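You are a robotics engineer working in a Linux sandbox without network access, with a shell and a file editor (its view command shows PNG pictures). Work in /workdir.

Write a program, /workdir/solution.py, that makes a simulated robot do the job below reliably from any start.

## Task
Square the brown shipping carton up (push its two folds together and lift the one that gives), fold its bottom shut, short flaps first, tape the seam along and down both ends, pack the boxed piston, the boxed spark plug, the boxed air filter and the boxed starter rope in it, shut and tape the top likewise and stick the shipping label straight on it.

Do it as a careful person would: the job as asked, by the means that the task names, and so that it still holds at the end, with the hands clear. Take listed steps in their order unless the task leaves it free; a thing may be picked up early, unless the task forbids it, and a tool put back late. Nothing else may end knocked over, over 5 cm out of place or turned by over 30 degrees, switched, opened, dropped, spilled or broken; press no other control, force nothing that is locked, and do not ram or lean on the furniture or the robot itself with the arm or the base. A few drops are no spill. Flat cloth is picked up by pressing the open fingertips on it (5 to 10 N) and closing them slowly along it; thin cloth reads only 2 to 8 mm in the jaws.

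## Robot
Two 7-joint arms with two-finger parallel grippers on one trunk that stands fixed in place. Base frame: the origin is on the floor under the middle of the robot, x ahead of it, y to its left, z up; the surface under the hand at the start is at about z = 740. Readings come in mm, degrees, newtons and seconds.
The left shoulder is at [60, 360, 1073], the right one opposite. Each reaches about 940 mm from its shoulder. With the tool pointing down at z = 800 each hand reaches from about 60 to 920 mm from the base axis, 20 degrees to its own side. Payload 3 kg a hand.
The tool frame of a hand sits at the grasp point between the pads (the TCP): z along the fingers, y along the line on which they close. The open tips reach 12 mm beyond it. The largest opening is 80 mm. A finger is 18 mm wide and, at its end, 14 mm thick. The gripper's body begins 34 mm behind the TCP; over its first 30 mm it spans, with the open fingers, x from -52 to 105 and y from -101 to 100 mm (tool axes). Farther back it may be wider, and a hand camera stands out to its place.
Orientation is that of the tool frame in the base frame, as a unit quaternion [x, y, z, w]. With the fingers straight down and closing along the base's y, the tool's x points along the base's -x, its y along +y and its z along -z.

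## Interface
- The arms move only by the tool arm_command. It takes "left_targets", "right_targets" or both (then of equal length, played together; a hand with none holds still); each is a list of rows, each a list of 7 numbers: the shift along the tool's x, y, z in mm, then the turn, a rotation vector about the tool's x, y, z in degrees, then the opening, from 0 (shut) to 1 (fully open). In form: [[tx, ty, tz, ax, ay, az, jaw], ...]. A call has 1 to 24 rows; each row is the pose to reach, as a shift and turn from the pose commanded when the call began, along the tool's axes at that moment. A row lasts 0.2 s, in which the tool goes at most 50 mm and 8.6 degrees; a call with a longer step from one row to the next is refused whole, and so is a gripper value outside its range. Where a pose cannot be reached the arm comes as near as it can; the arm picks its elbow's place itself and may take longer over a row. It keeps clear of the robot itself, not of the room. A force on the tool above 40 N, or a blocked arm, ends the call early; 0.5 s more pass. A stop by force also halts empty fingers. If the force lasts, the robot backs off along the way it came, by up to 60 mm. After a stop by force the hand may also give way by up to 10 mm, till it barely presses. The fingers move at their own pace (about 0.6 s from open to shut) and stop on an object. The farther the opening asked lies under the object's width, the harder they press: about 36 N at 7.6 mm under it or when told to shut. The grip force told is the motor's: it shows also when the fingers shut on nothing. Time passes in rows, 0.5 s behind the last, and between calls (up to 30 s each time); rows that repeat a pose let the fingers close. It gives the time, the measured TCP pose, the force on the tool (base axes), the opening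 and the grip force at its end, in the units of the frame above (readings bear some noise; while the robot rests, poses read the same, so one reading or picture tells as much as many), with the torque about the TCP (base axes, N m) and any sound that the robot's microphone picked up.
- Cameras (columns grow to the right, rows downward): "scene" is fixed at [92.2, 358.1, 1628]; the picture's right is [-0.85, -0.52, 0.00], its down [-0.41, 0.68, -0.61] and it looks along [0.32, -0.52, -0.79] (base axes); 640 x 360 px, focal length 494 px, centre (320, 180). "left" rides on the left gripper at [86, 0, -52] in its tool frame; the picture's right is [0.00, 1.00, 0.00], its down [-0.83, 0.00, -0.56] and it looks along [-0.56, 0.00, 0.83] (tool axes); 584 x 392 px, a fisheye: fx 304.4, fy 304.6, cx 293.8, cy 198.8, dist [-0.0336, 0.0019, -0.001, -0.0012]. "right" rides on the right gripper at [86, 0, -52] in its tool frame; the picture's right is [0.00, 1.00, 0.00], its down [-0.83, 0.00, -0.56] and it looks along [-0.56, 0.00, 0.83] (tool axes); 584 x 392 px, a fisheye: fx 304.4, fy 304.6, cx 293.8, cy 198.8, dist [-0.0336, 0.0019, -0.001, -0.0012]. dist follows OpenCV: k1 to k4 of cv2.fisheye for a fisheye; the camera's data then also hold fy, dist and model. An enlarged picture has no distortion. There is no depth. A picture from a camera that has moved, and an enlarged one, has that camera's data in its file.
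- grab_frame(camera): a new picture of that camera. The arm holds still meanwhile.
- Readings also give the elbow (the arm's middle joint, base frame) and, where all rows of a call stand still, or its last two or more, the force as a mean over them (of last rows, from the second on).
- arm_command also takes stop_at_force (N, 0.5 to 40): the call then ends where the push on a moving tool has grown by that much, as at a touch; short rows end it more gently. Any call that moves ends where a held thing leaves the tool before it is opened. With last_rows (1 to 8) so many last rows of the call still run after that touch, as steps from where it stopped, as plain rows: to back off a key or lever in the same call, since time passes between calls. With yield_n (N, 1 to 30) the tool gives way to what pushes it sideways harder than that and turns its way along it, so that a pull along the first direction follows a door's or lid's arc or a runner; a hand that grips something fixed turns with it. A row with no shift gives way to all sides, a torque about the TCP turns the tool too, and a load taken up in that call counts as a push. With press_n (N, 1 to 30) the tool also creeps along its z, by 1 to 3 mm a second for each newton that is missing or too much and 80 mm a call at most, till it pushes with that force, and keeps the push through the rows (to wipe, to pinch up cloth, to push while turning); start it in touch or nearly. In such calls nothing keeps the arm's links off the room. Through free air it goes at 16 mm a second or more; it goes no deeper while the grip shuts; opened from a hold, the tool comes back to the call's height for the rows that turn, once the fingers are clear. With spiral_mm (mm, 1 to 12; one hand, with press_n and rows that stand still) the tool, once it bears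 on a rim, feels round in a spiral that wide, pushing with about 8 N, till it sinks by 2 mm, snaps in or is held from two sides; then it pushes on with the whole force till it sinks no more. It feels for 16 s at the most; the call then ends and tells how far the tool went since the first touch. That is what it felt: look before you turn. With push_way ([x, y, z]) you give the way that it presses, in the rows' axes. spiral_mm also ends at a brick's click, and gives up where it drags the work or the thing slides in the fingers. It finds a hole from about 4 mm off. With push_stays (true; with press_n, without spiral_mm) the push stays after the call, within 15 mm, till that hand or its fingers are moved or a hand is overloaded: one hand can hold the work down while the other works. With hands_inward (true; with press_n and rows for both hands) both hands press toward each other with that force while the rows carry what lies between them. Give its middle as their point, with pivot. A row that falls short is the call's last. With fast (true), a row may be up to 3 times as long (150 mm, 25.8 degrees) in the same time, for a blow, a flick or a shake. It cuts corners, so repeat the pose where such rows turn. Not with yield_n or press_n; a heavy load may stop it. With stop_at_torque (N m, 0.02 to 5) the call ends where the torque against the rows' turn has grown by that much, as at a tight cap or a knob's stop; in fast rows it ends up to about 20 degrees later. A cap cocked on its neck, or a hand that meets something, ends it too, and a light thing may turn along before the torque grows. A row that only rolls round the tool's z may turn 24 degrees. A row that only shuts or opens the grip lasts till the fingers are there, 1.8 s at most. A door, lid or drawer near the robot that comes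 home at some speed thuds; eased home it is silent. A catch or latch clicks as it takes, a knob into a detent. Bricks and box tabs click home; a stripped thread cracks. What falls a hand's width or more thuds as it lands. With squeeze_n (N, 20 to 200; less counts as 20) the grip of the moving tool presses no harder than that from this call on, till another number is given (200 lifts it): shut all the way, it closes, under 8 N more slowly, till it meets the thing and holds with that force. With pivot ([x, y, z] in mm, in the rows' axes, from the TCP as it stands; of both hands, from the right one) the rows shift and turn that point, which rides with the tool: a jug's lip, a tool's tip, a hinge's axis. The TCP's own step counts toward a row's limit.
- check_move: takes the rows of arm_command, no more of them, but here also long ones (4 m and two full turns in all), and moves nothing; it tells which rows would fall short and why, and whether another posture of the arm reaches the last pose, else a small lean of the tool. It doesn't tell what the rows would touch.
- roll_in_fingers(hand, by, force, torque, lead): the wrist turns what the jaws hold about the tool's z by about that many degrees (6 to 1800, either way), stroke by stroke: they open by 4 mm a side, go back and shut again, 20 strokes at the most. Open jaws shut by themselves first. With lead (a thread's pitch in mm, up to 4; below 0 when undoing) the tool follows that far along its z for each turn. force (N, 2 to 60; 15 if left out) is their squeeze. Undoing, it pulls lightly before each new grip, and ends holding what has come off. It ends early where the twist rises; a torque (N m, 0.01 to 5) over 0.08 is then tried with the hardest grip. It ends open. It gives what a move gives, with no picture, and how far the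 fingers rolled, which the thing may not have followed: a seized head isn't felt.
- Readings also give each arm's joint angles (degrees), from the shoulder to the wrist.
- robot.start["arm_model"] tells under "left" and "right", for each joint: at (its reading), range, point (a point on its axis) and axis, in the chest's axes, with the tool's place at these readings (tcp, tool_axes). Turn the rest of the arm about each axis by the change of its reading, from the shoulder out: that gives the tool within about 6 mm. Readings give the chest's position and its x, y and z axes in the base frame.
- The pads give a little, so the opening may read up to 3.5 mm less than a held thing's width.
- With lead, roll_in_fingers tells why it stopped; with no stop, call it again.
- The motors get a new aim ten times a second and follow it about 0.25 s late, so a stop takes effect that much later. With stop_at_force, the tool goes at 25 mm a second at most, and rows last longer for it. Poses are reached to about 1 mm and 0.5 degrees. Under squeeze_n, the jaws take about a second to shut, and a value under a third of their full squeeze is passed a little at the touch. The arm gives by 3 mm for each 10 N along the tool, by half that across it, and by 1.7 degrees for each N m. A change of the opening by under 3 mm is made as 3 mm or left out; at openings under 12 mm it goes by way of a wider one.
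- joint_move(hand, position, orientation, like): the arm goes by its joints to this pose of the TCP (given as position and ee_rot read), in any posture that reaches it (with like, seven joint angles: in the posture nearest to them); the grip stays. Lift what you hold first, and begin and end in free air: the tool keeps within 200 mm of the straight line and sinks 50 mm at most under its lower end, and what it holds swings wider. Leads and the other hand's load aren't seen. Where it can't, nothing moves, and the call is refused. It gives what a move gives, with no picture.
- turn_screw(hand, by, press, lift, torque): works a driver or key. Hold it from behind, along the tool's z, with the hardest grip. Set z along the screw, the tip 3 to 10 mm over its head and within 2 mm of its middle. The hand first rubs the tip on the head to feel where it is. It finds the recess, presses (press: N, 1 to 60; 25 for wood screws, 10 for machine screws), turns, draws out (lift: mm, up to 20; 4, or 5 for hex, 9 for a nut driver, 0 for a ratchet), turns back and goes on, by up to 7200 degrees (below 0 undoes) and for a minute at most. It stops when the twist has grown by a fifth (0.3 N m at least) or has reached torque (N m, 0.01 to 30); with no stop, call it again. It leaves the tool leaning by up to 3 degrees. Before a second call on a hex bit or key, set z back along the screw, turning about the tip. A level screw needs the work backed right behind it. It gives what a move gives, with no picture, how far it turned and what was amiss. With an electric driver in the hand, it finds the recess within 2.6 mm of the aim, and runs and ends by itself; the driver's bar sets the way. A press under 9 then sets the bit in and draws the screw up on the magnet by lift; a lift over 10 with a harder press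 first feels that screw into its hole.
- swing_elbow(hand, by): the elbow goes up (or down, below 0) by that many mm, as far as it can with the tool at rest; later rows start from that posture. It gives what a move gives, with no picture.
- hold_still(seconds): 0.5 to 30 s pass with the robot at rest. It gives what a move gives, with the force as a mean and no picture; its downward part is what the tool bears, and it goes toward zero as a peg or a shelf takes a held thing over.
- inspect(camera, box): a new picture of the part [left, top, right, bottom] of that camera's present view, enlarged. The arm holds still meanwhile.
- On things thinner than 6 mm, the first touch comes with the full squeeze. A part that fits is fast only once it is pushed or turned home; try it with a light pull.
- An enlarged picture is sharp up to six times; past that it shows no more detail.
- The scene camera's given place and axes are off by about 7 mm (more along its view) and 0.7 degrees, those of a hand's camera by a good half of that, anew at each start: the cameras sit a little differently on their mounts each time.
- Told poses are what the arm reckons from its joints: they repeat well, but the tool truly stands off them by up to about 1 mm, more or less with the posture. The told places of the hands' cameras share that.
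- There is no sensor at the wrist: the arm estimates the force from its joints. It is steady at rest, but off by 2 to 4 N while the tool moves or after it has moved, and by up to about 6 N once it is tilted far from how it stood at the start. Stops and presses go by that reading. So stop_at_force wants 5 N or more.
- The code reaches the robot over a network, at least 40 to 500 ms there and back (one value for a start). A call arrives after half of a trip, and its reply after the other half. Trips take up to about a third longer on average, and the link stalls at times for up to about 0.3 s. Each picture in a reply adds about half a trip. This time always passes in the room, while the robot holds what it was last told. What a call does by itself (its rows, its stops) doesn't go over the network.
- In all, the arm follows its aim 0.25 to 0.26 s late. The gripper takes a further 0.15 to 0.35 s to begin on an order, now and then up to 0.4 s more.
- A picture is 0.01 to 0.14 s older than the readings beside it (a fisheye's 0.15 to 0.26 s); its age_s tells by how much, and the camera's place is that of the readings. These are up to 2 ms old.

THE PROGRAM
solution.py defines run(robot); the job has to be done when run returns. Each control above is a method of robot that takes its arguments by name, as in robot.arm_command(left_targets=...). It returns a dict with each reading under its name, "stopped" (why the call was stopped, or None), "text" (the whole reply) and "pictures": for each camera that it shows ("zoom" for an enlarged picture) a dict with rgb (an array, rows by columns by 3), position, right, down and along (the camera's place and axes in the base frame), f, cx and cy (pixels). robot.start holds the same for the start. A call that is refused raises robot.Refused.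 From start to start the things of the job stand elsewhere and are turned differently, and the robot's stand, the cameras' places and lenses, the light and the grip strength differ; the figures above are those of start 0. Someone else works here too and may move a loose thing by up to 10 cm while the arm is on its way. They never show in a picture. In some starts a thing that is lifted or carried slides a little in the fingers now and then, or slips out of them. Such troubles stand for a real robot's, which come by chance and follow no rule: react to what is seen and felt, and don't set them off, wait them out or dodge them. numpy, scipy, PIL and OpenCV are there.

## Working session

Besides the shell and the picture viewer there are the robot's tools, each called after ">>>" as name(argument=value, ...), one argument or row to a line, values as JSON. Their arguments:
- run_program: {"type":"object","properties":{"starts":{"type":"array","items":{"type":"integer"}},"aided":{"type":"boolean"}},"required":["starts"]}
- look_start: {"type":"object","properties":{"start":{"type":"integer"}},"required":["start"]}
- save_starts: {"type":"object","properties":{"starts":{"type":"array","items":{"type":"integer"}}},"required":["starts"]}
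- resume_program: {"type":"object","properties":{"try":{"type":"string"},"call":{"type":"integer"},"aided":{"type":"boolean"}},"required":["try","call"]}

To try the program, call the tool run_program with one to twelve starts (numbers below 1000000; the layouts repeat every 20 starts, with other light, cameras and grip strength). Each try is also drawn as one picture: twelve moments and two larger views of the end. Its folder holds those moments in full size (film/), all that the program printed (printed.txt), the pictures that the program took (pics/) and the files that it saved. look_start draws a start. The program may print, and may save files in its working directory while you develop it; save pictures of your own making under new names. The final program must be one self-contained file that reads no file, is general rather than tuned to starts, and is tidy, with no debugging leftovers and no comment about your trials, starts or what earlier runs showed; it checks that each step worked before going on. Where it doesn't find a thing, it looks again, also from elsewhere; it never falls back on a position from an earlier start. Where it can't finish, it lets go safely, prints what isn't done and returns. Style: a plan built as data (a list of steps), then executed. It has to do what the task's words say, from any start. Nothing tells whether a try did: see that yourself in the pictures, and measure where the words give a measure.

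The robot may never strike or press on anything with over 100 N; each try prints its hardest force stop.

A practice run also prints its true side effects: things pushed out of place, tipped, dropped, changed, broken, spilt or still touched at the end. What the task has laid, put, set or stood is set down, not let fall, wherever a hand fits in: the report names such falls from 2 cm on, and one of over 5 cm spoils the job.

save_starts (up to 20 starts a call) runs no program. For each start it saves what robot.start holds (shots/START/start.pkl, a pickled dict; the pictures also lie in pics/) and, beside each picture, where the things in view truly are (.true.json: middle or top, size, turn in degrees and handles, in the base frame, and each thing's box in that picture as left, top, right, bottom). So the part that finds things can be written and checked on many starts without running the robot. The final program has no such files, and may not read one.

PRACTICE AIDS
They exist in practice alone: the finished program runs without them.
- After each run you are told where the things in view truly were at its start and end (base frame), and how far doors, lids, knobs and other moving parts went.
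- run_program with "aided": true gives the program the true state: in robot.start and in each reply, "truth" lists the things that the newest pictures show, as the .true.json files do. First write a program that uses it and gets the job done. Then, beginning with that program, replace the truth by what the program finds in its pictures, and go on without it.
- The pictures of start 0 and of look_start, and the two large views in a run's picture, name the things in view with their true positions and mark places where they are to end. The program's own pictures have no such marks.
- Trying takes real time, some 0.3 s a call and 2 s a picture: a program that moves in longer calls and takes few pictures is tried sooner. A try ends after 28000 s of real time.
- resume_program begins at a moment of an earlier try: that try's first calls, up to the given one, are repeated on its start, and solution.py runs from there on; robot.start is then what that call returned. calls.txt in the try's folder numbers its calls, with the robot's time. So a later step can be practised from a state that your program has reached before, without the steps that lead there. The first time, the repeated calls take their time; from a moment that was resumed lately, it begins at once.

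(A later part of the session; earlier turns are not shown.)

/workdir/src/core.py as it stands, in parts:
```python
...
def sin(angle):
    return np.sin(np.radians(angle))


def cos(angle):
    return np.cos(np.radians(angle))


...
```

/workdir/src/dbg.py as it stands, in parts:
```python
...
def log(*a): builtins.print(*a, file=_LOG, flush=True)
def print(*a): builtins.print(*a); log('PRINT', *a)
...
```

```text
truly, at the start (base frame, mm): brown shipping carton middle [547.0, -132.0, 742.0], turned -78.0 degrees; boxed piston middle [510.0, 48.0, 768.0], turned 49.0 degrees; brown shipping carton inside top [504.0, -141.0, 828.0], turned -78.0 degrees; boxed spark plug middle [432.0, 210.0, 753.0], turned 66.0 degrees; boxed air filter middle [686.0, 247.0, 757.0], turned 5.0 degrees; boxed starter rope middle [636.0, 109.0, 755.0], turned -129.0 degrees; shipping label middle [752.0, 130.0, 815.0], turned -95.0 degrees; brown shipping carton back wall middle [582.0, -298.0, 752.0], turned to 178.0 degrees (shut 90.0, open 0.0); brown shipping carton back bottom flap middle [491.0, -317.0, 752.0], turned to 0.0 degrees (shut 90.0, open 0.0); brown shipping carton left wall middle [540.0, -97.0, 749.0], turned to 2.0 degrees (shut 90.0, open 0.0); brown shipping carton back top flap middle [674.0, -278.0, 752.0], turned to 0.0 degrees (shut 90.0, open 0.0); brown shipping carton front bottom flap middle [455.0, -151.0, 742.0], turned to 0.0 degrees (shut 90.0, open 0.0); brown shipping carton left bottom flap middle [452.0, -116.0, 749.0], turned to 0.0 degrees (shut 90.0, open 0.0); brown shipping carton front top flap middle [639.0, -112.0, 742.0], turned to 0.0 degrees (shut 90.0, open 0.0); brown shipping carton left top flap middle [628.0, -79.0, 749.0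], turned to 0.0 degrees (shut 90.0, open 0.0); red tape gun middle [594.0, -506.0, 769.0], turned 2.0 degrees
truly, at the end (base frame, mm): brown shipping carton middle [472.0, -171.0, 876.0], turned -115.0 degrees; boxed piston middle [517.0, 67.0, 768.0], turned 72.0 degrees; brown shipping carton inside top [550.0, -208.0, 921.0], turned -115.0 degrees; boxed spark plug middle [432.0, 210.0, 753.0], turned 66.0 degrees; boxed air filter middle [686.0, 247.0, 757.0], turned 5.0 degrees; boxed starter rope middle [636.0, 109.0, 755.0], turned -129.0 degrees; shipping label middle [752.0, 130.0, 815.0], turned -95.0 degrees; red tape gun middle [632.0, -14.0, 1008.0], turned 170.0 degrees; brown shipping carton front bottom flap middle [503.0, -186.0, 953.0], turned to 53.3 degrees (shut 90.0, open 0.0); brown shipping carton right bottom flap middle [517.0, -281.0, 925.0], turned to 87.5 degrees (shut 90.0, open 0.0); brown shipping carton back bottom flap middle [601.0, -235.0, 958.0], turned to 44.4 degrees (shut 90.0, open 0.0); brown shipping carton left bottom flap middle [583.0, -138.0, 925.0], turned to 88.1 degrees (shut 90.0, open 0.0); brown shipping carton left wall middle [603.0, -99.0, 876.0], turned to 89.2 degrees (shut 90.0, open 0.0); brown shipping carton back wall middle [628.0, -248.0, 876.0], turned to 90.8 degrees (shut 90.0, open 0.0); brown shipping carton left top flap middle [603.0, -99.0, 787.0], turned to -0.0 degrees (shut 90.0, open 0.0); brown shipping carton front top flap middle [473.0, -172.0, 783.0], turned to 1.1 degrees (shut 90.0, open 0.0)
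truly, parts that move: brown shipping carton back wall turns from 90 (shut) to 0 (open) degrees: 178 at the start, 45 to 178 on the way, 90.8 at the end; brown shipping carton back bottom flap turns from 90 (shut) to 0 (open) degrees: 0 at the start, -1.5 to 88.7 on the way, 44.4 at the end; brown shipping carton left wall turns from 90 (shut) to 0 (open) degrees: 2 at the start, 2 to 135 on the way, 89.2 at the end; brown shipping carton back top flap turns from 90 (shut) to 0 (open) degrees: 0 at the start, -2.9 to 6.1 on the way, 1.3 at the end; brown shipping carton front bottom flap turns from 90 (shut) to 0 (open) degrees: 0 at the start, -1.5 to 90.3 on the way, 53.3 at the end; brown shipping carton left bottom flap turns from 90 (shut) to 0 (open) degrees: 0 at the start, 0 to 157.3 on the way, 88.1 at the end; brown shipping carton front top flap turns from 90 (shut) to 0 (open) degrees: 0 at the start, -2.7 to 4.6 on the way, 1.1 at the end; brown shipping carton left top flap turns from 90 (shut) to 0 (open) degrees: 0 at the start, 0 to 0 on the way, -0 at the end
Trying to tape the bottom: the seam is not taped.
Trying to tape the bottom: the long flaps are jammed.
Trying to tape the bottom: the seam is not taped.
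Trying to tape the bottom: the long flaps are jammed.
A hand is hindered: out of reach.
A hand is hindered: out of reach.
A hand is hindered: out of reach.
A hand is hindered: out of reach.
GAVE UP tape the bottom

start 619: the program ran to its end; ended at 1290 s after 555 calls; force stops 0; side effects: none; picture: runs/089_start619/film.png
truly, at the start (base frame, mm): brown shipping carton middle [625.0, -93.0, 742.0], turned -107.0 degrees; boxed piston middle [496.0, 128.0, 768.0], turned 58.0 degrees; brown shipping carton inside top [582.0, -80.0, 828.0], turned -107.0 degrees; boxed spark plug middle [448.0, 313.0, 753.0], turned -64.0 degrees; boxed air filter middle [547.0, 308.0, 757.0], turned 109.0 degrees; boxed starter rope middle [579.0, 135.0, 755.0], turned -175.0 degrees; shipping label middle [676.0, 148.0, 815.0], turned -105.0 degrees; label feeder middle [701.0, 141.0, 777.0], turned -105.0 degrees; brown shipping carton back bottom flap middle [487.0, -229.0, 752.0], turned to 0.0 degrees (shut 90.0, open 0.0); brown shipping carton back wall middle [576.0, -256.0, 752.0], turned to 178.0 degrees (shut 90.0, open 0.0); brown shipping carton back top flap middle [666.0, -282.0, 752.0], turned to 0.0 degrees (shut 90.0, open 0.0); brown shipping carton front bottom flap middle [535.0, -66.0, 742.0], turned to 0.0 degrees (shut 90.0, open 0.0); brown shipping carton left bottom flap middle [549.0, -33.0, 749.0], turned to 0.0 degrees (shut 90.0, open 0.0); brown shipping carton left wall middle [635.0, -59.0, 749.0], turned to 2.0 degrees (shut 90.0, open 0.0); brown shipping carton front top flap middle [715.0, -120.0, 742.0], turned to 0.0 degrees (shut 90.0, open 0.0); brown shipping carton left top flap middle [721.0, -85.0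, 749.0], turned to 0.0 degrees (shut 90.0, open 0.0)
truly, at the end (base frame, mm): brown shipping carton middle [595.0, -241.0, 792.0], turned -125.0 degrees; shipping label middle [490.0, -167.0, 845.0], turned 144.0 degrees; brown shipping carton right top flap middle [477.0, -256.0, 839.0], turned to 89.9 degrees (shut 90.0, open 0.0); brown shipping carton right wall middle [453.0, -292.0, 792.0], turned to 89.2 degrees (shut 90.0, open 0.0); red tape gun middle [599.0, -507.0, 769.0], turned 1.0 degrees; brown shipping carton front top flap middle [559.0, -216.0, 843.0], turned to 90.2 degrees (shut 90.0, open 0.0)
truly, parts that move: brown shipping carton back bottom flap turns from 90 (shut) to 0 (open) degrees: 0 at the start, -1.5 to 90.3 on the way, 90 at the end; brown shipping carton back wall turns from 90 (shut) to 0 (open) degrees: 178 at the start, 45 to 178 on the way, 90.8 at the end; brown shipping carton back top flap turns from 90 (shut) to 0 (open) degrees: 0 at the start, -3.1 to 90.3 on the way, 90.2 at the end; brown shipping carton front bottom flap turns from 90 (shut) to 0 (open) degrees: 0 at the start, -0.4 to 90.3 on the way, 90 at the end; brown shipping carton left bottom flap turns from 90 (shut) to 0 (open) degrees: 0 at the start, -0.2 to 154 on the way, 89.7 at the end; brown shipping carton left wall turns from 90 (shut) to 0 (open) degrees: 2 at the start, 2 to 135 on the way, 89.2 at the end; brown shipping carton front top flap turns from 90 (shut) to 0 (open) degrees: 0 at the start, -3.2 to 90.3 on the way, 90.2 at the end; brown shipping carton left top flap turns from 90 (shut) to 0 (open) degrees: 0 at the start, -0.2 to 157.2 on the way, 89.9 at the end
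Trying to pack the piston: the piston is not in the hand.
Trying to pack the piston: the piston is not in the carton.
done

start 600: the program ran to its end; ended at 1046 s after 518 calls; force stops 0; side effects: none; picture: runs/089_start600/film.png
truly, at the start (base frame, mm): brown shipping carton middle [420.0, -132.0, 742.0], turned -89.0 degrees; boxed piston middle [419.0, 200.0, 768.0], turned -29.0 degrees; brown shipping carton inside top [375.0, -134.0, 828.0], turned -89.0 degrees; boxed spark plug middle [392.0, 298.0, 753.0], turned 90.0 degrees; boxed air filter middle [530.0, 92.0, 757.0], turned 147.0 degrees; boxed starter rope middle [361.0, 101.0, 755.0], turned -157.0 degrees; shipping label middle [646.0, 185.0, 815.0], turned -99.0 degrees; label feeder middle [672.0, 181.0, 777.0], turned -99.0 degrees; brown shipping carton back top flap middle [518.0, -300.0, 752.0], turned to 0.0 degrees (shut 90.0, open 0.0); brown shipping carton right top flap middle [515.0, -335.0, 745.0], turned to -0.0 degrees (shut 90.0, open 0.0); brown shipping carton back wall middle [424.0, -302.0, 752.0], turned to 178.0 degrees (shut 90.0, open 0.0); carton leaflet middle [779.0, -184.0, 873.0], turned -82.0 degrees; brown shipping carton right wall middle [425.0, -338.0, 745.0], turned to 2.0 degrees (shut 90.0, open 0.0); brown shipping carton front top flap middle [514.0, -130.0, 742.0], turned to 0.0 degrees (shut 90.0, open 0.0); red tape gun middle [494.0, -506.0, 769.0], turned 2.0 degrees; brown shipping carton left top flap middle [509.0, -95.0, 749.0], turned to 0.0 degrees (shut 90.0, open 0.0)
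truly, at the end (base frame, mm): brown shipping carton middle [551.0, -235.0, 792.0], turned -116.0 degrees; shipping label middle [431.0, -181.0, 845.0], turned 154.0 degrees; red tape gun middle [501.0, -509.0, 769.0], turned 1.0 degrees; brown shipping carton right top flap middle [437.0, -269.0, 839.0], turned to 90.0 degrees (shut 90.0, open 0.0); brown shipping carton right wall middle [419.0, -308.0, 792.0], turned to 89.0 degrees (shut 90.0, open 0.0); brown shipping carton front top flap middle [512.0, -216.0, 843.0], turned to 90.2 degrees (shut 90.0, open 0.0); brown shipping carton back top flap middle [432.0, -181.0, 843.0], turned to 90.2 degrees (shut 90.0, open 0.0); label feeder middle [672.0, 181.0, 777.0], turned -99.0 degrees
truly, parts that move: brown shipping carton back top flap turns from 90 (shut) to 0 (open) degrees: 0 at the start, -3.3 to 90.4 on the way, 90.2 at the end; brown shipping carton right top flap turns from 90 (shut) to 0 (open) degrees: -0 at the start, -0 to 156.7 on the way, 90 at the end; brown shipping carton back wall turns from 90 (shut) to 0 (open) degrees: 178 at the start, 45 to 178 on the way, 91 at the end; brown shipping carton right wall turns from 90 (shut) to 0 (open) degrees: 2 at the start, 2 to 135 on the way, 89 at the end; brown shipping carton front top flap turns from 90 (shut) to 0 (open) degrees: 0 at the start, -1.9 to 90.4 on the way, 90.2 at the end; brown shipping carton left top flap turns from 90 (shut) to 0 (open) degrees: 0 at the start, -0.6 to 156.3 on the way, 90 at the end; brown shipping carton left wall turns from 90 (shut) to 0 (open) degrees: 2 at the start, 2 to 135 on the way, 89 at the end; brown shipping carton back bottom flap turns from 90 (shut) to 0 (open) degrees: 0 at the start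, -1.5 to 90.3 on the way, 90 at the end
done
```

```bash
cd /workdir && dev/sum 089 150 14
```

```text
## 089_start600 == end [1046s] real 2520 grip g28
## 089_start602 == end [1187s] real 1607 grip g34
7: REFUSED joint_move it found no way there; nothing moved
7: REFUSED joint_move it found no way there; nothing moved
7: PRINT Trying to tape the bottom: the left arm finds no way there.
7: PRINT Trying to tape the bottom: the seam is not taped.
## 089_start603 == 18 tape the top [906s] #415 real 1223 grip g35
18: PRINT Trying to tape the top: the tape does not take on the carton.
18: PRINT Trying to tape the top: the seam is not taped.
18: STOP #485 stopped in row 4 (right hand): the held thing left the tool
18: PRINT Trying to tape the top: stopped in row 4 (right hand): the held thing left the tool
18: PRINT Trying to tape the top: the seam is not taped.
18: > #536 heard: thud
18: STOP #536 stopped in row 6 (right hand): the held thing left the tool
18: PRINT Trying to tape the top: stopped in row 6 (right hand): the held thing left the tool
18: PRINT Trying to tape the top: the seam is not taped.
18: PRINT Trying to tape the top: the right arm has no posture for this.
18: PRINT Trying to tape the top: the seam is not taped.
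18: PRINT GAVE UP tape the top
## 089_start605 == end [1052s] real 1486 grip g29
7: REFUSED joint_move it found no way there; nothing moved
## 089_start606 == end [1156s] real 1553 grip g44
1: > #33 left hand out of reach, approached as far as the arm can: row 3 (row 3: the arm would meet the other arm; short by 26.0 mm and 0.0 degrees)
1: PRINT Trying to square the carton up: out of reach.
1: PRINT Trying to square the carton up: the carton does not stay square.
21: STOP #533 stopped in row 1 (right hand): the force on the tool passed its limit at 40 N (the readings are from after the stop)
21: PRINT Trying to press the label down: stopped in row 1 (right hand): the force on the tool passed its limit at 40 N (the readings are from after t
## 089_start609 == end [1177s] real 1614 grip g41
## 089_start612 == end [1163s] real 1542 grip g31
11: PRINT Trying to pack the spark plug: there is no room for the hand.
11: PRINT Trying to pack the spark plug: the spark plug is not in the carton.
11: STOP #288 stopped in row 1 (left hand): the force on the tool passed its limit at 40 N (the readings are from after the stop)
11: PRINT Trying to pack the spark plug: stopped in row 1 (left hand): the force on the tool passed its limit at 40 N (the readings are from after the
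11: PRINT Trying to pack the spark plug: the spark plug is not in the carton.
## 089_start613 == 12 pack the air filter [618s] #306 real 845 grip g38
11: PRINT Trying to pack the spark plug: there is no room for the hand.
11: PRINT Trying to pack the spark plug: the spark plug is not in the carton.
12: > #321 heard: thud
12: STOP #321 stopped in row 10 (left hand): the held thing left the tool
12: PRINT Trying to pack the air filter: stopped in row 10 (left hand): the held thing left the tool
12: PRINT Trying to pack the air filter: the air filter is not in the carton.
12: STOP #340 stopped in row 11 (left hand): the force on the tool passed its limit at 40 N (the readings are from after the stop)
12: PRINT Trying to pack the air filter: stopped in row 11 (left hand): the force on the tool passed its limit at 40 N (the readings are from after th
12: PRINT Trying to pack the air filter: the air filter is not in the carton.
12: STOP #357 stopped in row 11 (left hand): the force on the tool passed its limit at 40 N (the readings are from after the stop)
12: PRINT Trying to pack the air filter: stopped in row 11 (left hand): the force on the tool passed its limit at 40 N (the readings are from after th
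12: PRINT Trying to pack the air filter: the air filter is not in the carton.
12: STOP #375 stopped in row 11 (left hand): the force on the tool passed its limit at 40 N (the readings are from after the stop)
12: PRINT Trying to pack the air filter: stopped in row 11 (left hand): the force on the tool passed its limit at 40 N (the readings are from after th
## 089_start616 == end [1404s] real 1910 grip g29
7: STOP #151 stopped in row 5 (right hand): the held thing left the tool
7: PRINT Trying to tape the bottom: stopped in row 5 (right hand): the held thing left the tool
7: PRINT Trying to tape the bottom: the seam is not taped.
13: > #378 heard: thud
13: STOP #378 stopped in row 10 (left hand): the held thing left the tool
13: PRINT Trying to pack the starter rope: stopped in row 10 (left hand): the held thing left the tool
13: PRINT Trying to pack the starter rope: the starter rope is not in the carton.
## 089_start617 == end [1093s] real 1496 grip g36
## 089_start618 == 7 tape the bottom [310s] #132 real 389 grip g39
7: PRINT Trying to tape the bottom: the seam is not taped.
7: PRINT Trying to tape the bottom: the long flaps are jammed.
7: PRINT Trying to tape the bottom: the seam is not taped.
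7: PRINT Trying to tape the bottom: the long flaps are jammed.
7: > #273 left hand out of reach, approached as far as the arm can: row 3 (row 3: the arm would meet the other arm; short by 16.0 mm and 0.0 degrees)
7: PRINT A hand is hindered: out of reach.
7: > #275 left hand out of reach, approached as far as the arm can: row 4 (row 4: the arm would meet the other arm; short by 3.0 mm and 0.0 degrees)
7: PRINT A hand is hindered: out of reach.
7: > #277 right hand out of reach, approached as far as the arm can: row 4 (row 4: the arm would meet the other arm; short by 8.0 mm and 0.0 degrees)
7: PRINT A hand is hindered: out of reach.
7: > #279 left hand out of reach, approached as far as the arm can: row 4 (row 4: the arm would meet the other arm; short by 5.0 mm and 0.0 degrees)
7: PRINT A hand is hindered: out of reach.
7: PRINT GAVE UP tape the bottom
## 089_start619 == end [1289s] real 3332 grip g36
10: PRINT Trying to pack the piston: the piston is not in the hand.
10: PRINT Trying to pack the piston: the piston is not in the carton.
```

```bash
cd /workdir && awk '/^== 7/,0' runs/089_start618/log.txt | cut -c1-250 | sed 's/| q[lr] \[[^]]*\]//g' | head -120
```

```text
== 7 tape the bottom [310s] #132 real 389
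  . #133 ready+22 
   v17 carton .24,.95/.32,1.00 [ 500.  -186.5] 241.3 err [-4.   1.5] 0.3 skew -2 [ 80. 110.  47.  43.] |  -119 90 bb=44 fb=44 lb=89 lw=88 rb=89 1s
  . #136 ready+22 
   v18 gun .74,1.00/.74,1.00/.37,1.00 [ 555.6 -524.6] 1.2 err [-1.9 -0.4] -0.8 1s
   jm right [-115.   56.  125.  116.  -51.   76. -164.]
  . #140 ready+22 
  . #141 grasp+3 | r z839 d[ 0.2  0.3 -0.2] F[-2.7 -0.7 -1. ] w45.9 
   v19 gun .45,1.00/.45,1.00/.36,1.00 [ 560.4 -524.8] 0.4 err [ 2.9 -0.6] -1.6 1s
  . #144 grasp+9 | r z804 d[-0.5  0.1  0.1] F[-0.5 -1.8 -1.5] w45.9 
  . #145 grasp+10 | r z768 d[ 0.  -0.  -0.7] F[-0.8 -1.7  0.1] w45.9 
  . #146 grasp+12 | r z768 d[ 0.  -0.  -0.6] F[-1.  -1.6  0. ] w21.9 g39 T[  1. -20.   8.] 
  . #147 grasp+14 | r z804 d[-0.5 -0.2 -0.2] F[-0.8 -1.7 -5. ] w21.9 g39 T[  0.  11. -17.] 
  . #148 grasp+16 | r z1270 d[0.  0.3 0.3] F[-1.  -0.6 -5.6] w21.9 g39 T[-19.  22. -11.] 
   MOVED red tape gun [ 594. -506.  769.] [594.0, -507.0, 1270.0] 1.0 0
   gun in hand (array([38.8, 16.3, -0.4]), 1.0, 0) False
   jm right [-37.  42.  90.  90.  21.  97. -94.]
  . #151 hold_shut+4 | r z1047 d[ 0.5 -0.  -0.4] F[-1.1  1.3 -6.4] w21.9 g39 T[-46.  -1.  26.] 
  . #152 ready+22 | l z1093 d[-5.3  1.5  2.1] F[ 0.6 -2.  -0.6] w80.1 | r z1047 d[ 0.5 -0.2 -0.3] F[-1.1  2.9 -6.1] w21.9 g39 T[-40.   7.  34.] 
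  . #153 hold_shut+7 | l z1032 d[-6.  -0.2  0.9] F[-0.2 -0.2  0.2] w80.1 | r z1047 d[ 0.2 -0.  -0.1] F[-2.   1.7 -6. ] w21.9 g38 T[-37.  -6.   8.] 
  . #155 hold_shut+9 | l z955 d[ 2.6 -1.6 15.3] F[ 0.5 -0.7 21.1] w15.0 | r z1048 d[0.1 0.1 0. ] F[-1.7  0.9 -6. ] w21.9 g39 T[-32. -14.   0.] 
  . #156 hold_shut+12 | l z943 d[ 1.7 -1.2 11.9] F[-1.4  1.7 17.7] w14.1 | r z1048 d[ 0. -0.  0.] F[-1.8  0.6 -6.3] w21.9 g39 T[-22.  -7.  12.] 
   MOVED red tape gun [ 594. -507. 1270.] [605.0, -5.0, 1008.0] 139.0 90
   gun in hand (array([39.5, 17.7,  0. ]), 139.0, 90) [('front bottom flap', [-4.0, -24.0]), ('left wall', [-122.0, 20.0])]
  . #158 roll_tape+6 | l z943 d[ 1.6 -1.2 11.7] F[-1.5  1.5 17.2] w14.7 | r z1060 d[-0.3  0.1  0.5] F[-1.3  2.2 -6.1] w21.9 g38 T[-19. -12.   7.] 
  . #159 bear+7 | l z943 d[ 1.7 -1.2 11.7] F[-1.5  1.3 17.1] w14.7 | r z1059 d[ 0.6 -0.2 -0.4] F[-0.1  1.7 -5.5] w21.9 g40 T[-21.  15.  37.] 
  . #160 bear+7 | l z943 d[ 1.7 -1.2 11.7] F[-1.3  1.3 17.1] w14.7 | r z1060 d[0.5 0.1 0. ] F[-0.2  1.8 -7.1] w21.9 g39 T[-21.  15.  15.] 
  . #161 bear+7 | l z943 d[ 1.7 -1.2 11.7] F[-1.4  0.5 16.7] w14.7 | r z1060 d[0.6 0.5 0. ] F[ 0.2  3.7 -5.8] w21.9 g39 T[-17.  -3.  26.] 
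  . #162 bear+7 | l z943 d[ 1.6 -1.3 11.7] F[-1.7  0.8 16.9] w15.0 | r z1060 d[1.1 0.5 0.1] F[ 1.6  6.1 -5.9] w21.9 g39 T[ 13. -11.  35.] 
   > #163 heard: rip
  . #163 bear+7 | l z943 d[ 1.6 -1.3 11.7] F[-1.5  0.9 16.8] w15.0 | r z1059 d[ 1.1  0.8 -0.1] F[ 2.   6.5 -5.4] w21.9 g39 T[ 28. -30.  29.] 
   > #164 heard: rip, rip
  . #165 roll_tape+11 | l z943 d[ 1.2 -1.2 11.6] F[-2.3 -0.8 17.2] w15.3 | r z1126 d[-0.2 -0.2 -0.2] F[-0.5  1.6 -8.2] w21.9 g39 T[-11.  11.  -3.] 
  . #166 roll_tape+13 | l z943 d[ 1.1 -1.2 11.6] F[-1.9 -1.  16.5] w15.3 | r z1127 d[ 0.7 -0.2  0.2] F[-0.7  1.8 -7.3] w21.9 g39 T[-20.  34.   7.] 
  . #167 bear+7 | l z943 d[ 1.1 -1.1 11.6] F[-1.9 -0.7 16.4] w15.3 | r z1123 d[0.1 0.5 2.7] F[-0.8  1.9  0.5] w21.9 g39 T[-27.  22.  16.] 
  . #168 roll_tape+15 | l z943 d[ 1.1 -1.1 11.6] F[-2.2 -0.8 16.9] w15.3 | r z1123 d[0.4 0.3 2.6] F[-0.5  2.9  1.2] w21.9 g39 T[-29.  44.  23.] 
  . #169 roll_tape+17 | l z952 d[0.5 0.1 0.6] F[0.3 0.4 0.2] w30.0 | r z1123 d[0.4 0.1 2.5] F[-1.   1.9  1.6] w21.9 g39 T[-32.  46.  12.] 
  . #170 roll_tape+18 | l z943 d[ 1.2 -0.4 11.9] F[ 1.   4.2 21.3] w30.0 | r z1123 d[0.5 0.  2.4] F[-0.6  1.4  1.2] w21.9 g39 T[-43.  32.  17.] 
   > #171 heard: snap
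  . #172 roll_tape+19 | l z943 d[ 1.  -0.5 11.9] F[ 0.9  4.3 21. ] w30.0 | r z1126 d[0.6 0.9 2.6] F[-0.7  1.2  3.2] w21.9 g39 T[ 9.  1. -1.] 
  . #173 roll_tape+20 | l z943 d[ 1.  -0.6 11.9] F[ 0.4  4.2 21.3] w30.0 | r z1051 d[0.2 0.2 0.4] F[ 0.1  0.5 -4.4] w21.9 g39 T[31.  9. 14.] 
  . #174 roll_tape+21 | l z945 d[ 1.4 -0.7 13.2] F[ 0.6  5.1 23.3] w30.0 | r z1024 d[ 0.5  0.3 -0.8] F[-0.9  2.9 -6.5] w21.9 g39 T[-35. -11.  16.] 
  . #175 bear+7 | l z945 d[ 1.7 -0.8 13.3] F[ 1.   4.6 23.2] w30.0 | r z1021 d[-0.3 -0.5  0.5] F[-1.8  0.2 -6.1] w21.9 g39 T[-47.  -5.  16.] 
  . #176 bear+7 | l z945 d[ 1.7 -0.9 13.3] F[ 1.2  4.4 23.4] w30.0 | r z1020 d[-0.4 -0.6  0. ] F[-1.3 -0.3 -6.2] w21.9 g39 T[-49.   7.  10.] 
  . #177 bear+7 | l z945 d[ 1.7 -0.9 13.3] F[ 1.3  4.9 23.3] w30.0 | r z1021 d[-0.6 -1.2  1. ] F[-2.1 -2.9 -6.2] w21.9 g39 T[-53.  23.   3.] 
  . #178 bear+7 | l z945 d[ 1.8 -0.9 13.4] F[ 1.3  4.5 23.6] w30.0 | r z1006 d[-0.2 -1.4  0.3] F[-3.4 -1.8 -4.6] w21.9 g39 T[-40.   7.  14.] 
  . #179 bear+7 | l z945 d[ 1.8 -1.  13.3] F[ 1.1  4.7 23.9] w30.0 | r z1006 d[-0.3 -1.2  0.2] F[-3.3 -2.1 -5.4] w21.9 g39 T[-55.  13.  11.] 
  . #180 roll_tape+26 | l z945 d[ 1.8 -1.  13.4] F[ 1.8  4.2 23.2] w30.0 | r z992 d[ 0.1 -0.8  0.2] F[-4.7 -1.5 -4.6] w21.9 g39 T[-52.  14.  16.] 
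  . #181 roll_tape+29 | l z945 d[ 1.7 -0.9 13.4] F[ 1.3  3.8 23.3] w30.0 | r z1021 d[ 0.  -0.2 -0.1] F[-3.2 -1.8 -5.9] w21.9 g39 T[-45.  12. -15.] 
  . #182 roll_tape+29 | l z945 d[ 1.7 -1.  13.4] F[ 1.4  4.2 23.6] w30.0 | r z1033 d[ 0.5 -0.2  0.9] F[-1.4  1.2 -8. ] w21.9 g39 T[-44.  21.   6.] 
  . #183 roll_tape+29 | l z945 d[ 1.7 -1.  13.4] F[ 1.4  3.8 23.1] w30.0 | r z1037 d[-0.1 -0.4  0.2] F[-2.   0.6 -7.4] w21.9 g39 T[-26.  -6.  -2.] 
  . #184 roll_tape+29 | l z944 d[ 1.8 -1.  13.1] F[ 1.4  3.9 23.1] w30.0 | r z1042 d[-0.1 -0.7  0.4] F[-2.2 -2.6 -6.6] w21.9 g39 T[-37.   0. -25.] 
  . #185 roll_tape+29 | l z944 d[ 1.7 -1.  12.9] F[ 1.4  3.7 22.6] w30.0 | r z1046 d[-0.2 -1.3  0.4] F[-3.9 -3.4 -5. ] w21.9 g39 T[-50.  -7. -38.] 
  . #186 roll_tape+29 | l z944 d[ 1.5 -1.1 12.6] F[ 1.3  3.8 22.1] w30.0 | r z1050 d[-0.2 -0.5  0.6] F[-4.2 -3.1 -4.9] w21.9 g40 T[-39. -12. -42.] 
  . #187 roll_tape+32 | l z945 d[ 1.5 -1.1 13.2] F[ 0.9  4.4 23.4] w30.0 | r z1050 d[ 0.2 -0.2  0.6] F[-3.3  0.6 -5.2] w21.9 g39 T[-36.  -4. -21.] 
  . #188 roll_tape+33 | l z945 d[ 1.6 -1.2 13.3] F[ 1.3  3.2 23.1] w30.0 | r z1164 d[-0.2 -0.2 -0. ] F[ 0.   0.8 -8.7] w21.9 g39 T[-12.  31.  -2.] 
   MOVED red tape gun [ 605.   -5. 1008.] [403.0, -377.0, 1134.0] 61.0 90
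   gun in hand (array([41.2, 16.5,  1.3]), 61.0, 90) False
  . #190 withdraw+1 | r z1164 d[-0.1 -0.5  0.1] F[-0.3  1.2 -8.7] w21.9 g38 T[-12.  25.   8.] 
   jm left [  2. -33.   6. 142.   4.  71.   6.]
  . #192 ready+22 | r z1164 d[-0.1 -0.5  0.1] F[ 0.   0.3 -8.2] w21.9 g39 T[-21.  12.   2.] 
  . #193 put_back+5 | r z1270 d[ 0.2 -0.3  0.1] F[-2.6  1.  -5.7] w21.9 g39 T[-41. -11.  -8.] 
  . #194 ready+22 | r z1269 d[-0.9 -1.1 -0.7] F[-1.5 -1.2 -6.4] w21.9 g39 T[ -2.  12. -10.] 
  . #195 put_back+7 | r z804 d[-0.6 -0.7  0. ] F[ 0.7 -1.5 -4.7] w21.9 g40 T[ 2. 27.  0.] 
  . #196 put_back+8 | r z769 d[0. 0. 0.] F[-0.9 -1.8 -4.4] w21.9 g39 T[ 4. 12.  9.] 
  . #197 put_back+9 | r z769 d[0.1 0.  0. ] F[-1.  -2.  -1.1] w45.9 
  . #198 put_back+11 | r z804 d[-0.2  0.5  0.1] F[-1.9 -2.3 -2.2] w45.9 
  . #199 put_back+12 
   jm right [ 11.   2.   6.  92.   8. 111.  19.]
  . #201 ready+22 
   v20 shut_carton .20,1.00 [ 515.3 -191.2] 241.0 err [-2.2  0.8] -0.0 skew 2 [ 80. 110.  47.  43.] |  -119 90 bb=44 fb=53 lb=88 lw=91 rb=88 0s
   v20 taped 0.08
   @ ['check_taped', 'require']
PRINT Trying to tape the bottom: the seam is not taped.
  . #204 ready+22 
  . #205 ready+22 
   v21 carton .24,.95/.32,1.00 [ 514.4 -190.4] 241.2 err [-3.1  1.6] 0.2 skew 2 [ 80. 109.  55.  43.] |  -119 90 bb=44 fb=53 lb=88 lw=91 rb=88 1s
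  . #208 ready+22 
   MOVED red tape gun [ 403. -377. 1134.] [596.0, -507.0, 769.0] 1.0 0
   v22 gun .74,1.00/.74,1.00/.39,1.00 [ 557.5 -525.5] 0.3 err [-1.7 -1. ] -0.7 1s
   jm right [-116.   54.  125.  116.  -49.   74. -164.]
  . #212 ready+22 
  . #213 grasp+3 | r z838 d[ 0.1  0.2 -0.8] F[-1.9 -0.9 -1.6] w45.9 
   v23 gun .45,1.00/.45,1.00/.36,1.00 [ 562.3 -525.5] -0.4 err [ 3.1 -0.9] -1.4 1s
  . #216 grasp+9 | r z804 d[0.3 0.1 0.5] F[-0.4 -1.3 -1. ] w45.9 
  . #217 grasp+10 | r z769 d[ 0.4 -0.1 -0.1] F[-2.2 -1.8  0.3] w45.9 
  . #218 grasp+12 | r z769 d[0.4 0.1 0.1] F[-2.5 -1.2  0.4] w21.9 g39 T[ 14. -33.  11.] 
  . #219 grasp+14 | r z804 d[ 0.3 -0.1  0.1] F[-2.1 -1.5 -6.1] w21.9 g39 T[  4.   3. -22.] 
  . #220 grasp+16 | r z1270 d[-0.6  0.4  0.2] F[-1.4 -1.  -6.6] w21.9 g39 T[ -5.   0. -12.] 
   MOVED red tape gun [ 596. -507.  769.] [596.0, -508.0, 1270.0] 0.0 0
   gun in hand (array([39.2, 16.8, -0.2]), 0.0, 0) False
   jm right [-35.  45.  89.  87.  19.  99. -93.]
  . #223 hold_shut+4 | r z1047 d[ 0.2  0.  -0.1] F[-2.9  2.3 -5.8] w21.9 g39 T[-48. -18.  23.] 
  . #224 ready+22 | l z1090 d[-2.1  0.3 -0.6] F[-0.2 -0.1  0. ] w80.1 | r z1047 d[-0.   0.  -0.2] F[-2.2  1.5 -5.3] w21.9 g39 T[-33. -26.   5.] 
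  . #225 hold_shut+7 | l z1029 d[-1.7  0.1 -1.4] F[-0.5  0.3  0.5] w80.1 | r z1047 d[-0.3  0.4 -0.1] F[-2.3  1.7 -5.4] w21.9 g39 T[-41.  -8.   4.] 
  . #227 hold_shut+9 | l z962 d[ 2.9 -1.4 23. ] F[ 0.9  0.9 34.4] w15.6 | r z1048 d[-0.3  0.4  0.2] F[-2.1  1.4 -5.3] w21.9 g39 T[-42.  -6.   4.] 
   @ ['tape', 'g', 'hold_shut', 'require']
PRINT Trying to tape the bottom: the long flaps are jammed.
  . #228 feel_for_loss+3 | l z962 d[ 2.9 -1.4 22.8] F[ 1.2  0.6 34.4] w15.6 | r z1048 d[-0.3  0.4  0.1] F[-2.2  1.5 -5.4] w21.9 g39 T[-42.  -6.   5.] 
  . #229 back_off+4 | l z965 d[ 1.7 -1.1 15.6] F[ 0.8 -1.3 24.6] w36.3 | r z1048 d[-0.1  0.2  0. ] F[-1.6  1.7 -5.8] w21.9 g39 T[-33. -14.   9.] 
  . #230 back_off+5 | l z999 d[ 0.3  0.3 -0.6] F[-0.4 -1.4 -0.5] w36.3 | r z1047 d[ 0.2  0.4 -0.4] F[-1.6  1.7 -5.9] w21.9 g39 T[-33. -14.   9.] 
  . #231 withdraw+1 | r z1047 d[ 0.4  0.3 -0.4] F[-1.3  0.9 -6. ] w21.9 g39 T[-16.  -5.   9.] 
  . #232 back_off+4 | r z1057 d[ 0.3  0.3 -0.8] F[-2.3  0.9 -7.5] w21.9 g39 T[-12. -15.   3.] 
  . #233 back_off+5 | r z1077 d[ 0.6 -0.1 -0.1] F[-1.8  2.  -7.3] w21.9 g39 T[-31.   0.   8.] 
  . #234 ready+22 | r z1077 d[ 0.4  0.4 -0.2] F[-1.6  2.  -6.4] w21.9 g39 T[-25.  -2.   8.] 
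  . #235 put_back+5 | r z1270 d[-0.2 -0.  -0.1] F[-1.1  2.1 -6.2] w21.9 g39 T[-29.   2.   7.] 
  . #236 ready+22 | r z1270 d[ 0.3  0.4 -0.2] F[-2.2 -0.5 -6.2] w21.9 g39 T[-20.  -3.  -6.] 
  . #237 put_back+7 | r z804 d[0.4 0.  0. ] F[-1.1 -0.8 -5.3] w21.9 g39 T[-6.  7.  1.] 
  . #238 put_back+8 | r z769 d[0. 0. 0.] F[-0.9 -0.1 -5.3] w21.9 g39 T[-22.  19. -16.] 
  . #239 put_back+9 | r z769 d[ 0.1 -0.3 -0.1] F[-0.2 -0.8 -2.3] w45.9 
  . #240 put_back+11 | r z804 d[-0.5  0.3 -0.2] F[-0.4 -1.4 -2.4] w45.9 
  . #241 put_back+12 
   jm right [ 13.   5.   4.  89.   8. 112.  18.]
  . #243 ready+22 
   v24 shut_carton .19,1.00 [ 532.5 -199.5] 242.7 err [-2.   0.5] -0.3 skew -1 [ 80. 109.  55.  43.] |  -117 90 bb=44 fb=53 lb=88 lw=90 rb=87 0s
   v24 taped 0.17
   @ ['check_taped', 'require']
PRINT Trying to tape the bottom: the seam is not taped.
  . #246 ready+22 
  . #247 ready+22 
```

```bash
cd /workdir && cat > tmp/hs.py <<'EOF'
import sys, re, glob, numpy as np
for d in sorted(sum([glob.glob(f'runs/{r}*') for r in sys.argv[1:]], [])):
    L = open(d + '/log.txt').read().split('\n'); step = ''
    for i, l in enumerate(L):
        if l.startswith('=='): step = l.split()[1]
        m = re.search(r'v\d+ (?:shut_)?carton .*\] ([\d.]+) err \[ *(\S+) +(\S+) *\] (\S+) skew (\S+) (\[.*?\]) \|(.*)', l)
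        if m: last = m
        if 'hold_shut+9' in l:
            yaw = np.radians(float(last[1])); e = np.array([float(last[2]), float(last[3])]); al = np.array([np.cos(yaw), np.sin(yaw)]); ac = np.array([-al[1], al[0]])
            f = lambda l: re.search(r'l z(\d+) d\[(.*?)\] F\[(.*?)\] w(\S+)', l)
            a = f(l); b = f(L[i + 1]) if 'hold_shut+12' in L[i + 1] else None
            F = np.array(a[3].split(), float); w = [x for x in L[i + 1:i + 5] if 'gun in hand' in x]
            print(d[5:], step, f'err al {e @ al:4.1f} ac {e @ ac:4.1f} yaw {last[4]}', last[6], '| d', a[2].split()[-1], f'Fal {F[:2] @ al:.1f} Fac {F[:2] @ ac:.1f} Fz {F[2]}', 'w', a[4], '|', b and (b[1], b[3].split()[-1]), w and w[0].split(') ')[-1].replace('bottom flap', 'bf').replace('.0', ''))
EOF
python3 tmp/hs.py 089
```

```text
089_start600 7 err al  0.5 ac -3.5 yaw 0.2 [101. 110.  45.  44.] | d 4.8 Fal -0.5 Fac -0.1 Fz 8.6 w 15.5 | ('943', '18.2') [('right wall', [122, 10]), ('front bf', [-4, -34]), ('left wall', [-123, 10])]
089_start600 18 err al  0.5 ac -1.2 yaw -1.1 [101.  97.  44.] | d 4.3 Fal 1.7 Fac 1.2 Fz 7.2 w 15.8 | ('859', '18.5') [('right wall', [121, 12]), ('front bf', [-3, 52])]
089_start602 7 err al -0.8 ac -2.5 yaw 0.4 [91. 80. 43. 41.] | d 4.8 Fal -0.8 Fac -0.3 Fz 8.7 w 15.0 | ('943', '18.9') [('front bf', [-3, -34]), ('left wall', [-121, 10])]
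089_start602 18 err al -0.2 ac  0.4 yaw 0.0 [88. 87. 43.] | d 4.1 Fal 1.9 Fac -0.8 Fz 8.5 w 16.4 | ('859', '19.4') [('front bf', [-2, 50]), ('left wall', [-121, 3])]
089_start603 7 err al -0.9 ac -1.8 yaw -0.0 [92. 80. 44. 43.] | d 3.9 Fal 3.3 Fac -1.7 Fz 11.0 w 17.0 | ('943', '21.7') [('front bf', [-2, -35]), ('left wall', [-121, 9])]
089_start603 18 err al -0.3 ac  0.1 yaw -0.3 [95. 91. 42.] | d 4.1 Fal 1.8 Fac -1.6 Fz 10.5 w 15.9 | ('859', '23.8') [('front bf', [-3, 51]), ('left wall', [-122, 4])]
089_start605 7 err al -0.6 ac -1.0 yaw 0.3 [ 81. 115.  43.  41.] | d 4.8 Fal 1.8 Fac 0.9 Fz 5.8 w 15.6 | ('943', '16.4') [('front bf', [-3, -35]), ('left wall', [-122, 9])]
089_start605 18 err al  0.4 ac  1.1 yaw 0.2 [97. 91. 43.] | d 4. Fal -1.5 Fac 0.4 Fz 7.5 w 15.6 | ('859', '18.8') [('front bf', [-1, 50]), ('left wall', [-121, 3])]
089_start606 7 err al  0.9 ac -0.8 yaw 0.2 [109. 107.] | d 4. Fal -0.7 Fac -2.1 Fz 9.2 w 17.1 | ('943', '19.6') [('front bf', [-3, -35]), ('left wall', [-124, 9])]
089_start606 18 err al  1.5 ac  0.7 yaw -0.2 [95. 90. 42.] | d 4.7 Fal -1.1 Fac -0.8 Fz 8.5 w 15.7 | ('859', '18.2') [('front bf', [-3, 49]), ('left wall', [-123, 2])]
089_start609 7 err al  0.8 ac -0.9 yaw 0.3 [80. 90. 44. 42.] | d 4.9 Fal -0.4 Fac 2.1 Fz 6.8 w 16.2 | ('944', '16.9') [('front bf', [-3, -40]), ('left wall', [-123, 3])]
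089_start609 18 err al  1.2 ac  0.9 yaw 0.4 [94. 91. 44.] | d 4.5 Fal 0.8 Fac 1.4 Fz 6.3 w 17.3 | ('859', '19.3') [('front bf', [-5, 50]), ('left wall', [-123, 2])]
089_start612 7 err al -1.1 ac -0.9 yaw 0.2 [ 80. 106.  46.  44.] | d 4.8 Fal 1.4 Fac 0.3 Fz 9.7 w 16.8 | ('944', '21.2') [('front bf', [-2, -35]), ('left wall', [-121, 10])]
089_start612 18 err al  0.1 ac -0.8 yaw 0.5 [101.  79.  46.  44.] | d 4.6 Fal 2.9 Fac 0.2 Fz 10.2 w 18.0 | ('860', '23.5') [('right wall', [122, 10]), ('front bf', [-3, 51]), ('left wall', [-121, 4])]
089_start613 7 err al  0.4 ac -2.0 yaw -0.4 [80. 90. 44. 43.] | d 4.8 Fal -1.4 Fac 0.6 Fz 7.0 w 16.3 | ('943', '18.4') [('front bf', [-4, -34]), ('left wall', [-122, 8])]
089_start616 7 err al -0.2 ac -0.3 yaw 0.2 [ 80. 111.  46.  44.] | d 4.5 Fal 0.5 Fac -2.1 Fz 6.1 w 15.8 | ('942', '17.2') [('front bf', [-3, -35]), ('left wall', [-121, 10])]
089_start616 18 err al -0.0 ac  0.4 yaw 0.1 [102.  94.  44.] | d 3.8 Fal 0.4 Fac -2.0 Fz 8.3 w 16.4 | ('858', '20.8') [('front bf', [-2, 50]), ('left wall', [-120, 1])]
089_start617 7 err al  0.4 ac -0.0 yaw 0.2 [80. 89. 44. 42.] | d 4.3 Fal -1.1 Fac -3.7 Fz 6.9 w 16.2 | ('942', '16.8') [('front bf', [-4, -34]), ('left wall', [-122, 10])]
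089_start617 18 err al  0.4 ac  1.4 yaw 0.4 [96. 90. 43.] | d 4.5 Fal 1.2 Fac -0.9 Fz 6.6 w 16.4 | ('858', '17.9') [('front bf', [-3, 50]), ('left wall', [-122, 2])]
089_start618 7 err al  0.6 ac -4.2 yaw 0.3 [ 80. 110.  47.  43.] | d 15.3 Fal 0.4 Fac 0.8 Fz 21.1 w 15.0 | ('943', '17.7') [('front bf', [-4, -24]), ('left wall', [-122, 20])]
089_start618 7 err al  0.1 ac -3.5 yaw 0.2 [ 80. 109.  55.  43.] | d 23. Fal -1.2 Fac 0.4 Fz 34.4 w 15.6 | None []
089_start618 7 err al -0.2 ac -3.4 yaw -0.1 [ 80. 106.  56.  43.] | d 23.5 Fal -1.5 Fac -0.2 Fz 35.5 w 15.6 | None []
089_start619 7 err al -2.1 ac  0.3 yaw 0.2 [ 80. 114.  45.  43.] | d 4.4 Fal 0.2 Fac 0.0 Fz 7.2 w 18.1 | ('942', '17.4') [('front bf', [-1, -34]), ('left wall', [-119, 10])]
089_start619 18 err al -2.1 ac  1.7 yaw 0.4 [92. 90. 43.] | d 3.8 Fal -0.9 Fac -1.1 Fz 7.7 w 15.9 | ('858', '20.7') [('front bf', [-1, 52]), ('left wall', [-121, 4])]
```

```bash
cd /workdir && ls runs/089_start618/ | tr '\n' ' '; python3 tmp/mont.py a 2 1.3 runs/089_start618/hold_shut*.png runs/089_start600/hold_shut*.png; cat tmp/mont.py
```

```text
calls.txt film film.png hold_shut19.png log.txt pics printed.txt roll_tape19.png s00.pkl s01.pkl s02.pkl s03.pkl s04.pkl s05.pkl s06.pkl s07.pkl solution.py take_gun19.png take_gun23.png take_gun27.png v01.pkl v02.pkl v03.pkl v04.pkl v05.pkl v06.pkl v07.pkl v08.pkl v09.pkl v10.pkl v11.pkl v12.pkl v13.pkl v14.pkl v15.pkl v16.pkl v17.pkl v18.pkl v19.pkl v20.pkl v21.pkl v22.pkl v23.pkl v24.pkl v25.pkl v26.pkl v27.pkl w_hold_shut19.pkl w_roll_tape19.pkl w_take_gun19.pkl w_take_gun23.pkl w_take_gun27.pkl from PIL import Image, ImageDraw
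import sys
def mont(files,out,cols=3,scale=1.0,labels=None):
    ims=[Image.open(f).convert('RGB') for f in files]
    w=max(i.width for i in ims);h=max(i.height for i in ims)
    w=int(w*scale);h=int(h*scale)
    rows=(len(ims)+cols-1)//cols
    M=Image.new('RGB',(w*cols,h*rows))
    for k,i in enumerate(ims):
        i=i.resize((int(i.width*scale),int(i.height*scale)),Image.LANCZOS)
        d=ImageDraw.Draw(i); d.text((3,3),labels[k] if labels else files[k].split('/')[-1],fill=(255,255,0))
        M.paste(i,((k%cols)*w,(k//cols)*h))
    M.save(out)
if __name__=='__main__':
    mont(sys.argv[4:],sys.argv[1],int(sys.argv[2]),float(sys.argv[3]))Traceback (most recent call last):
    format = EXTENSION[ext]
             ~~~~~~~~~^^^^^
KeyError: ''

The above exception was the direct cause of the following exception:

Traceback (most recent call last):
  File "/workdir/tmp/mont.py", line 15, in <module>
    mont(sys.argv[4:],sys.argv[1],int(sys.argv[2]),float(sys.argv[3]))
    ~~~~^^^^^^^^^^^^^^^^^^^^^^^^^^^^^^^^^^^^^^^^^^^^^^^^^^^^^^^^^^^^^^
  File "/workdir/tmp/mont.py", line 13, in mont
    M.save(out)
    ~~~~~~^^^^^
ValueError: unknown file extension: 
```

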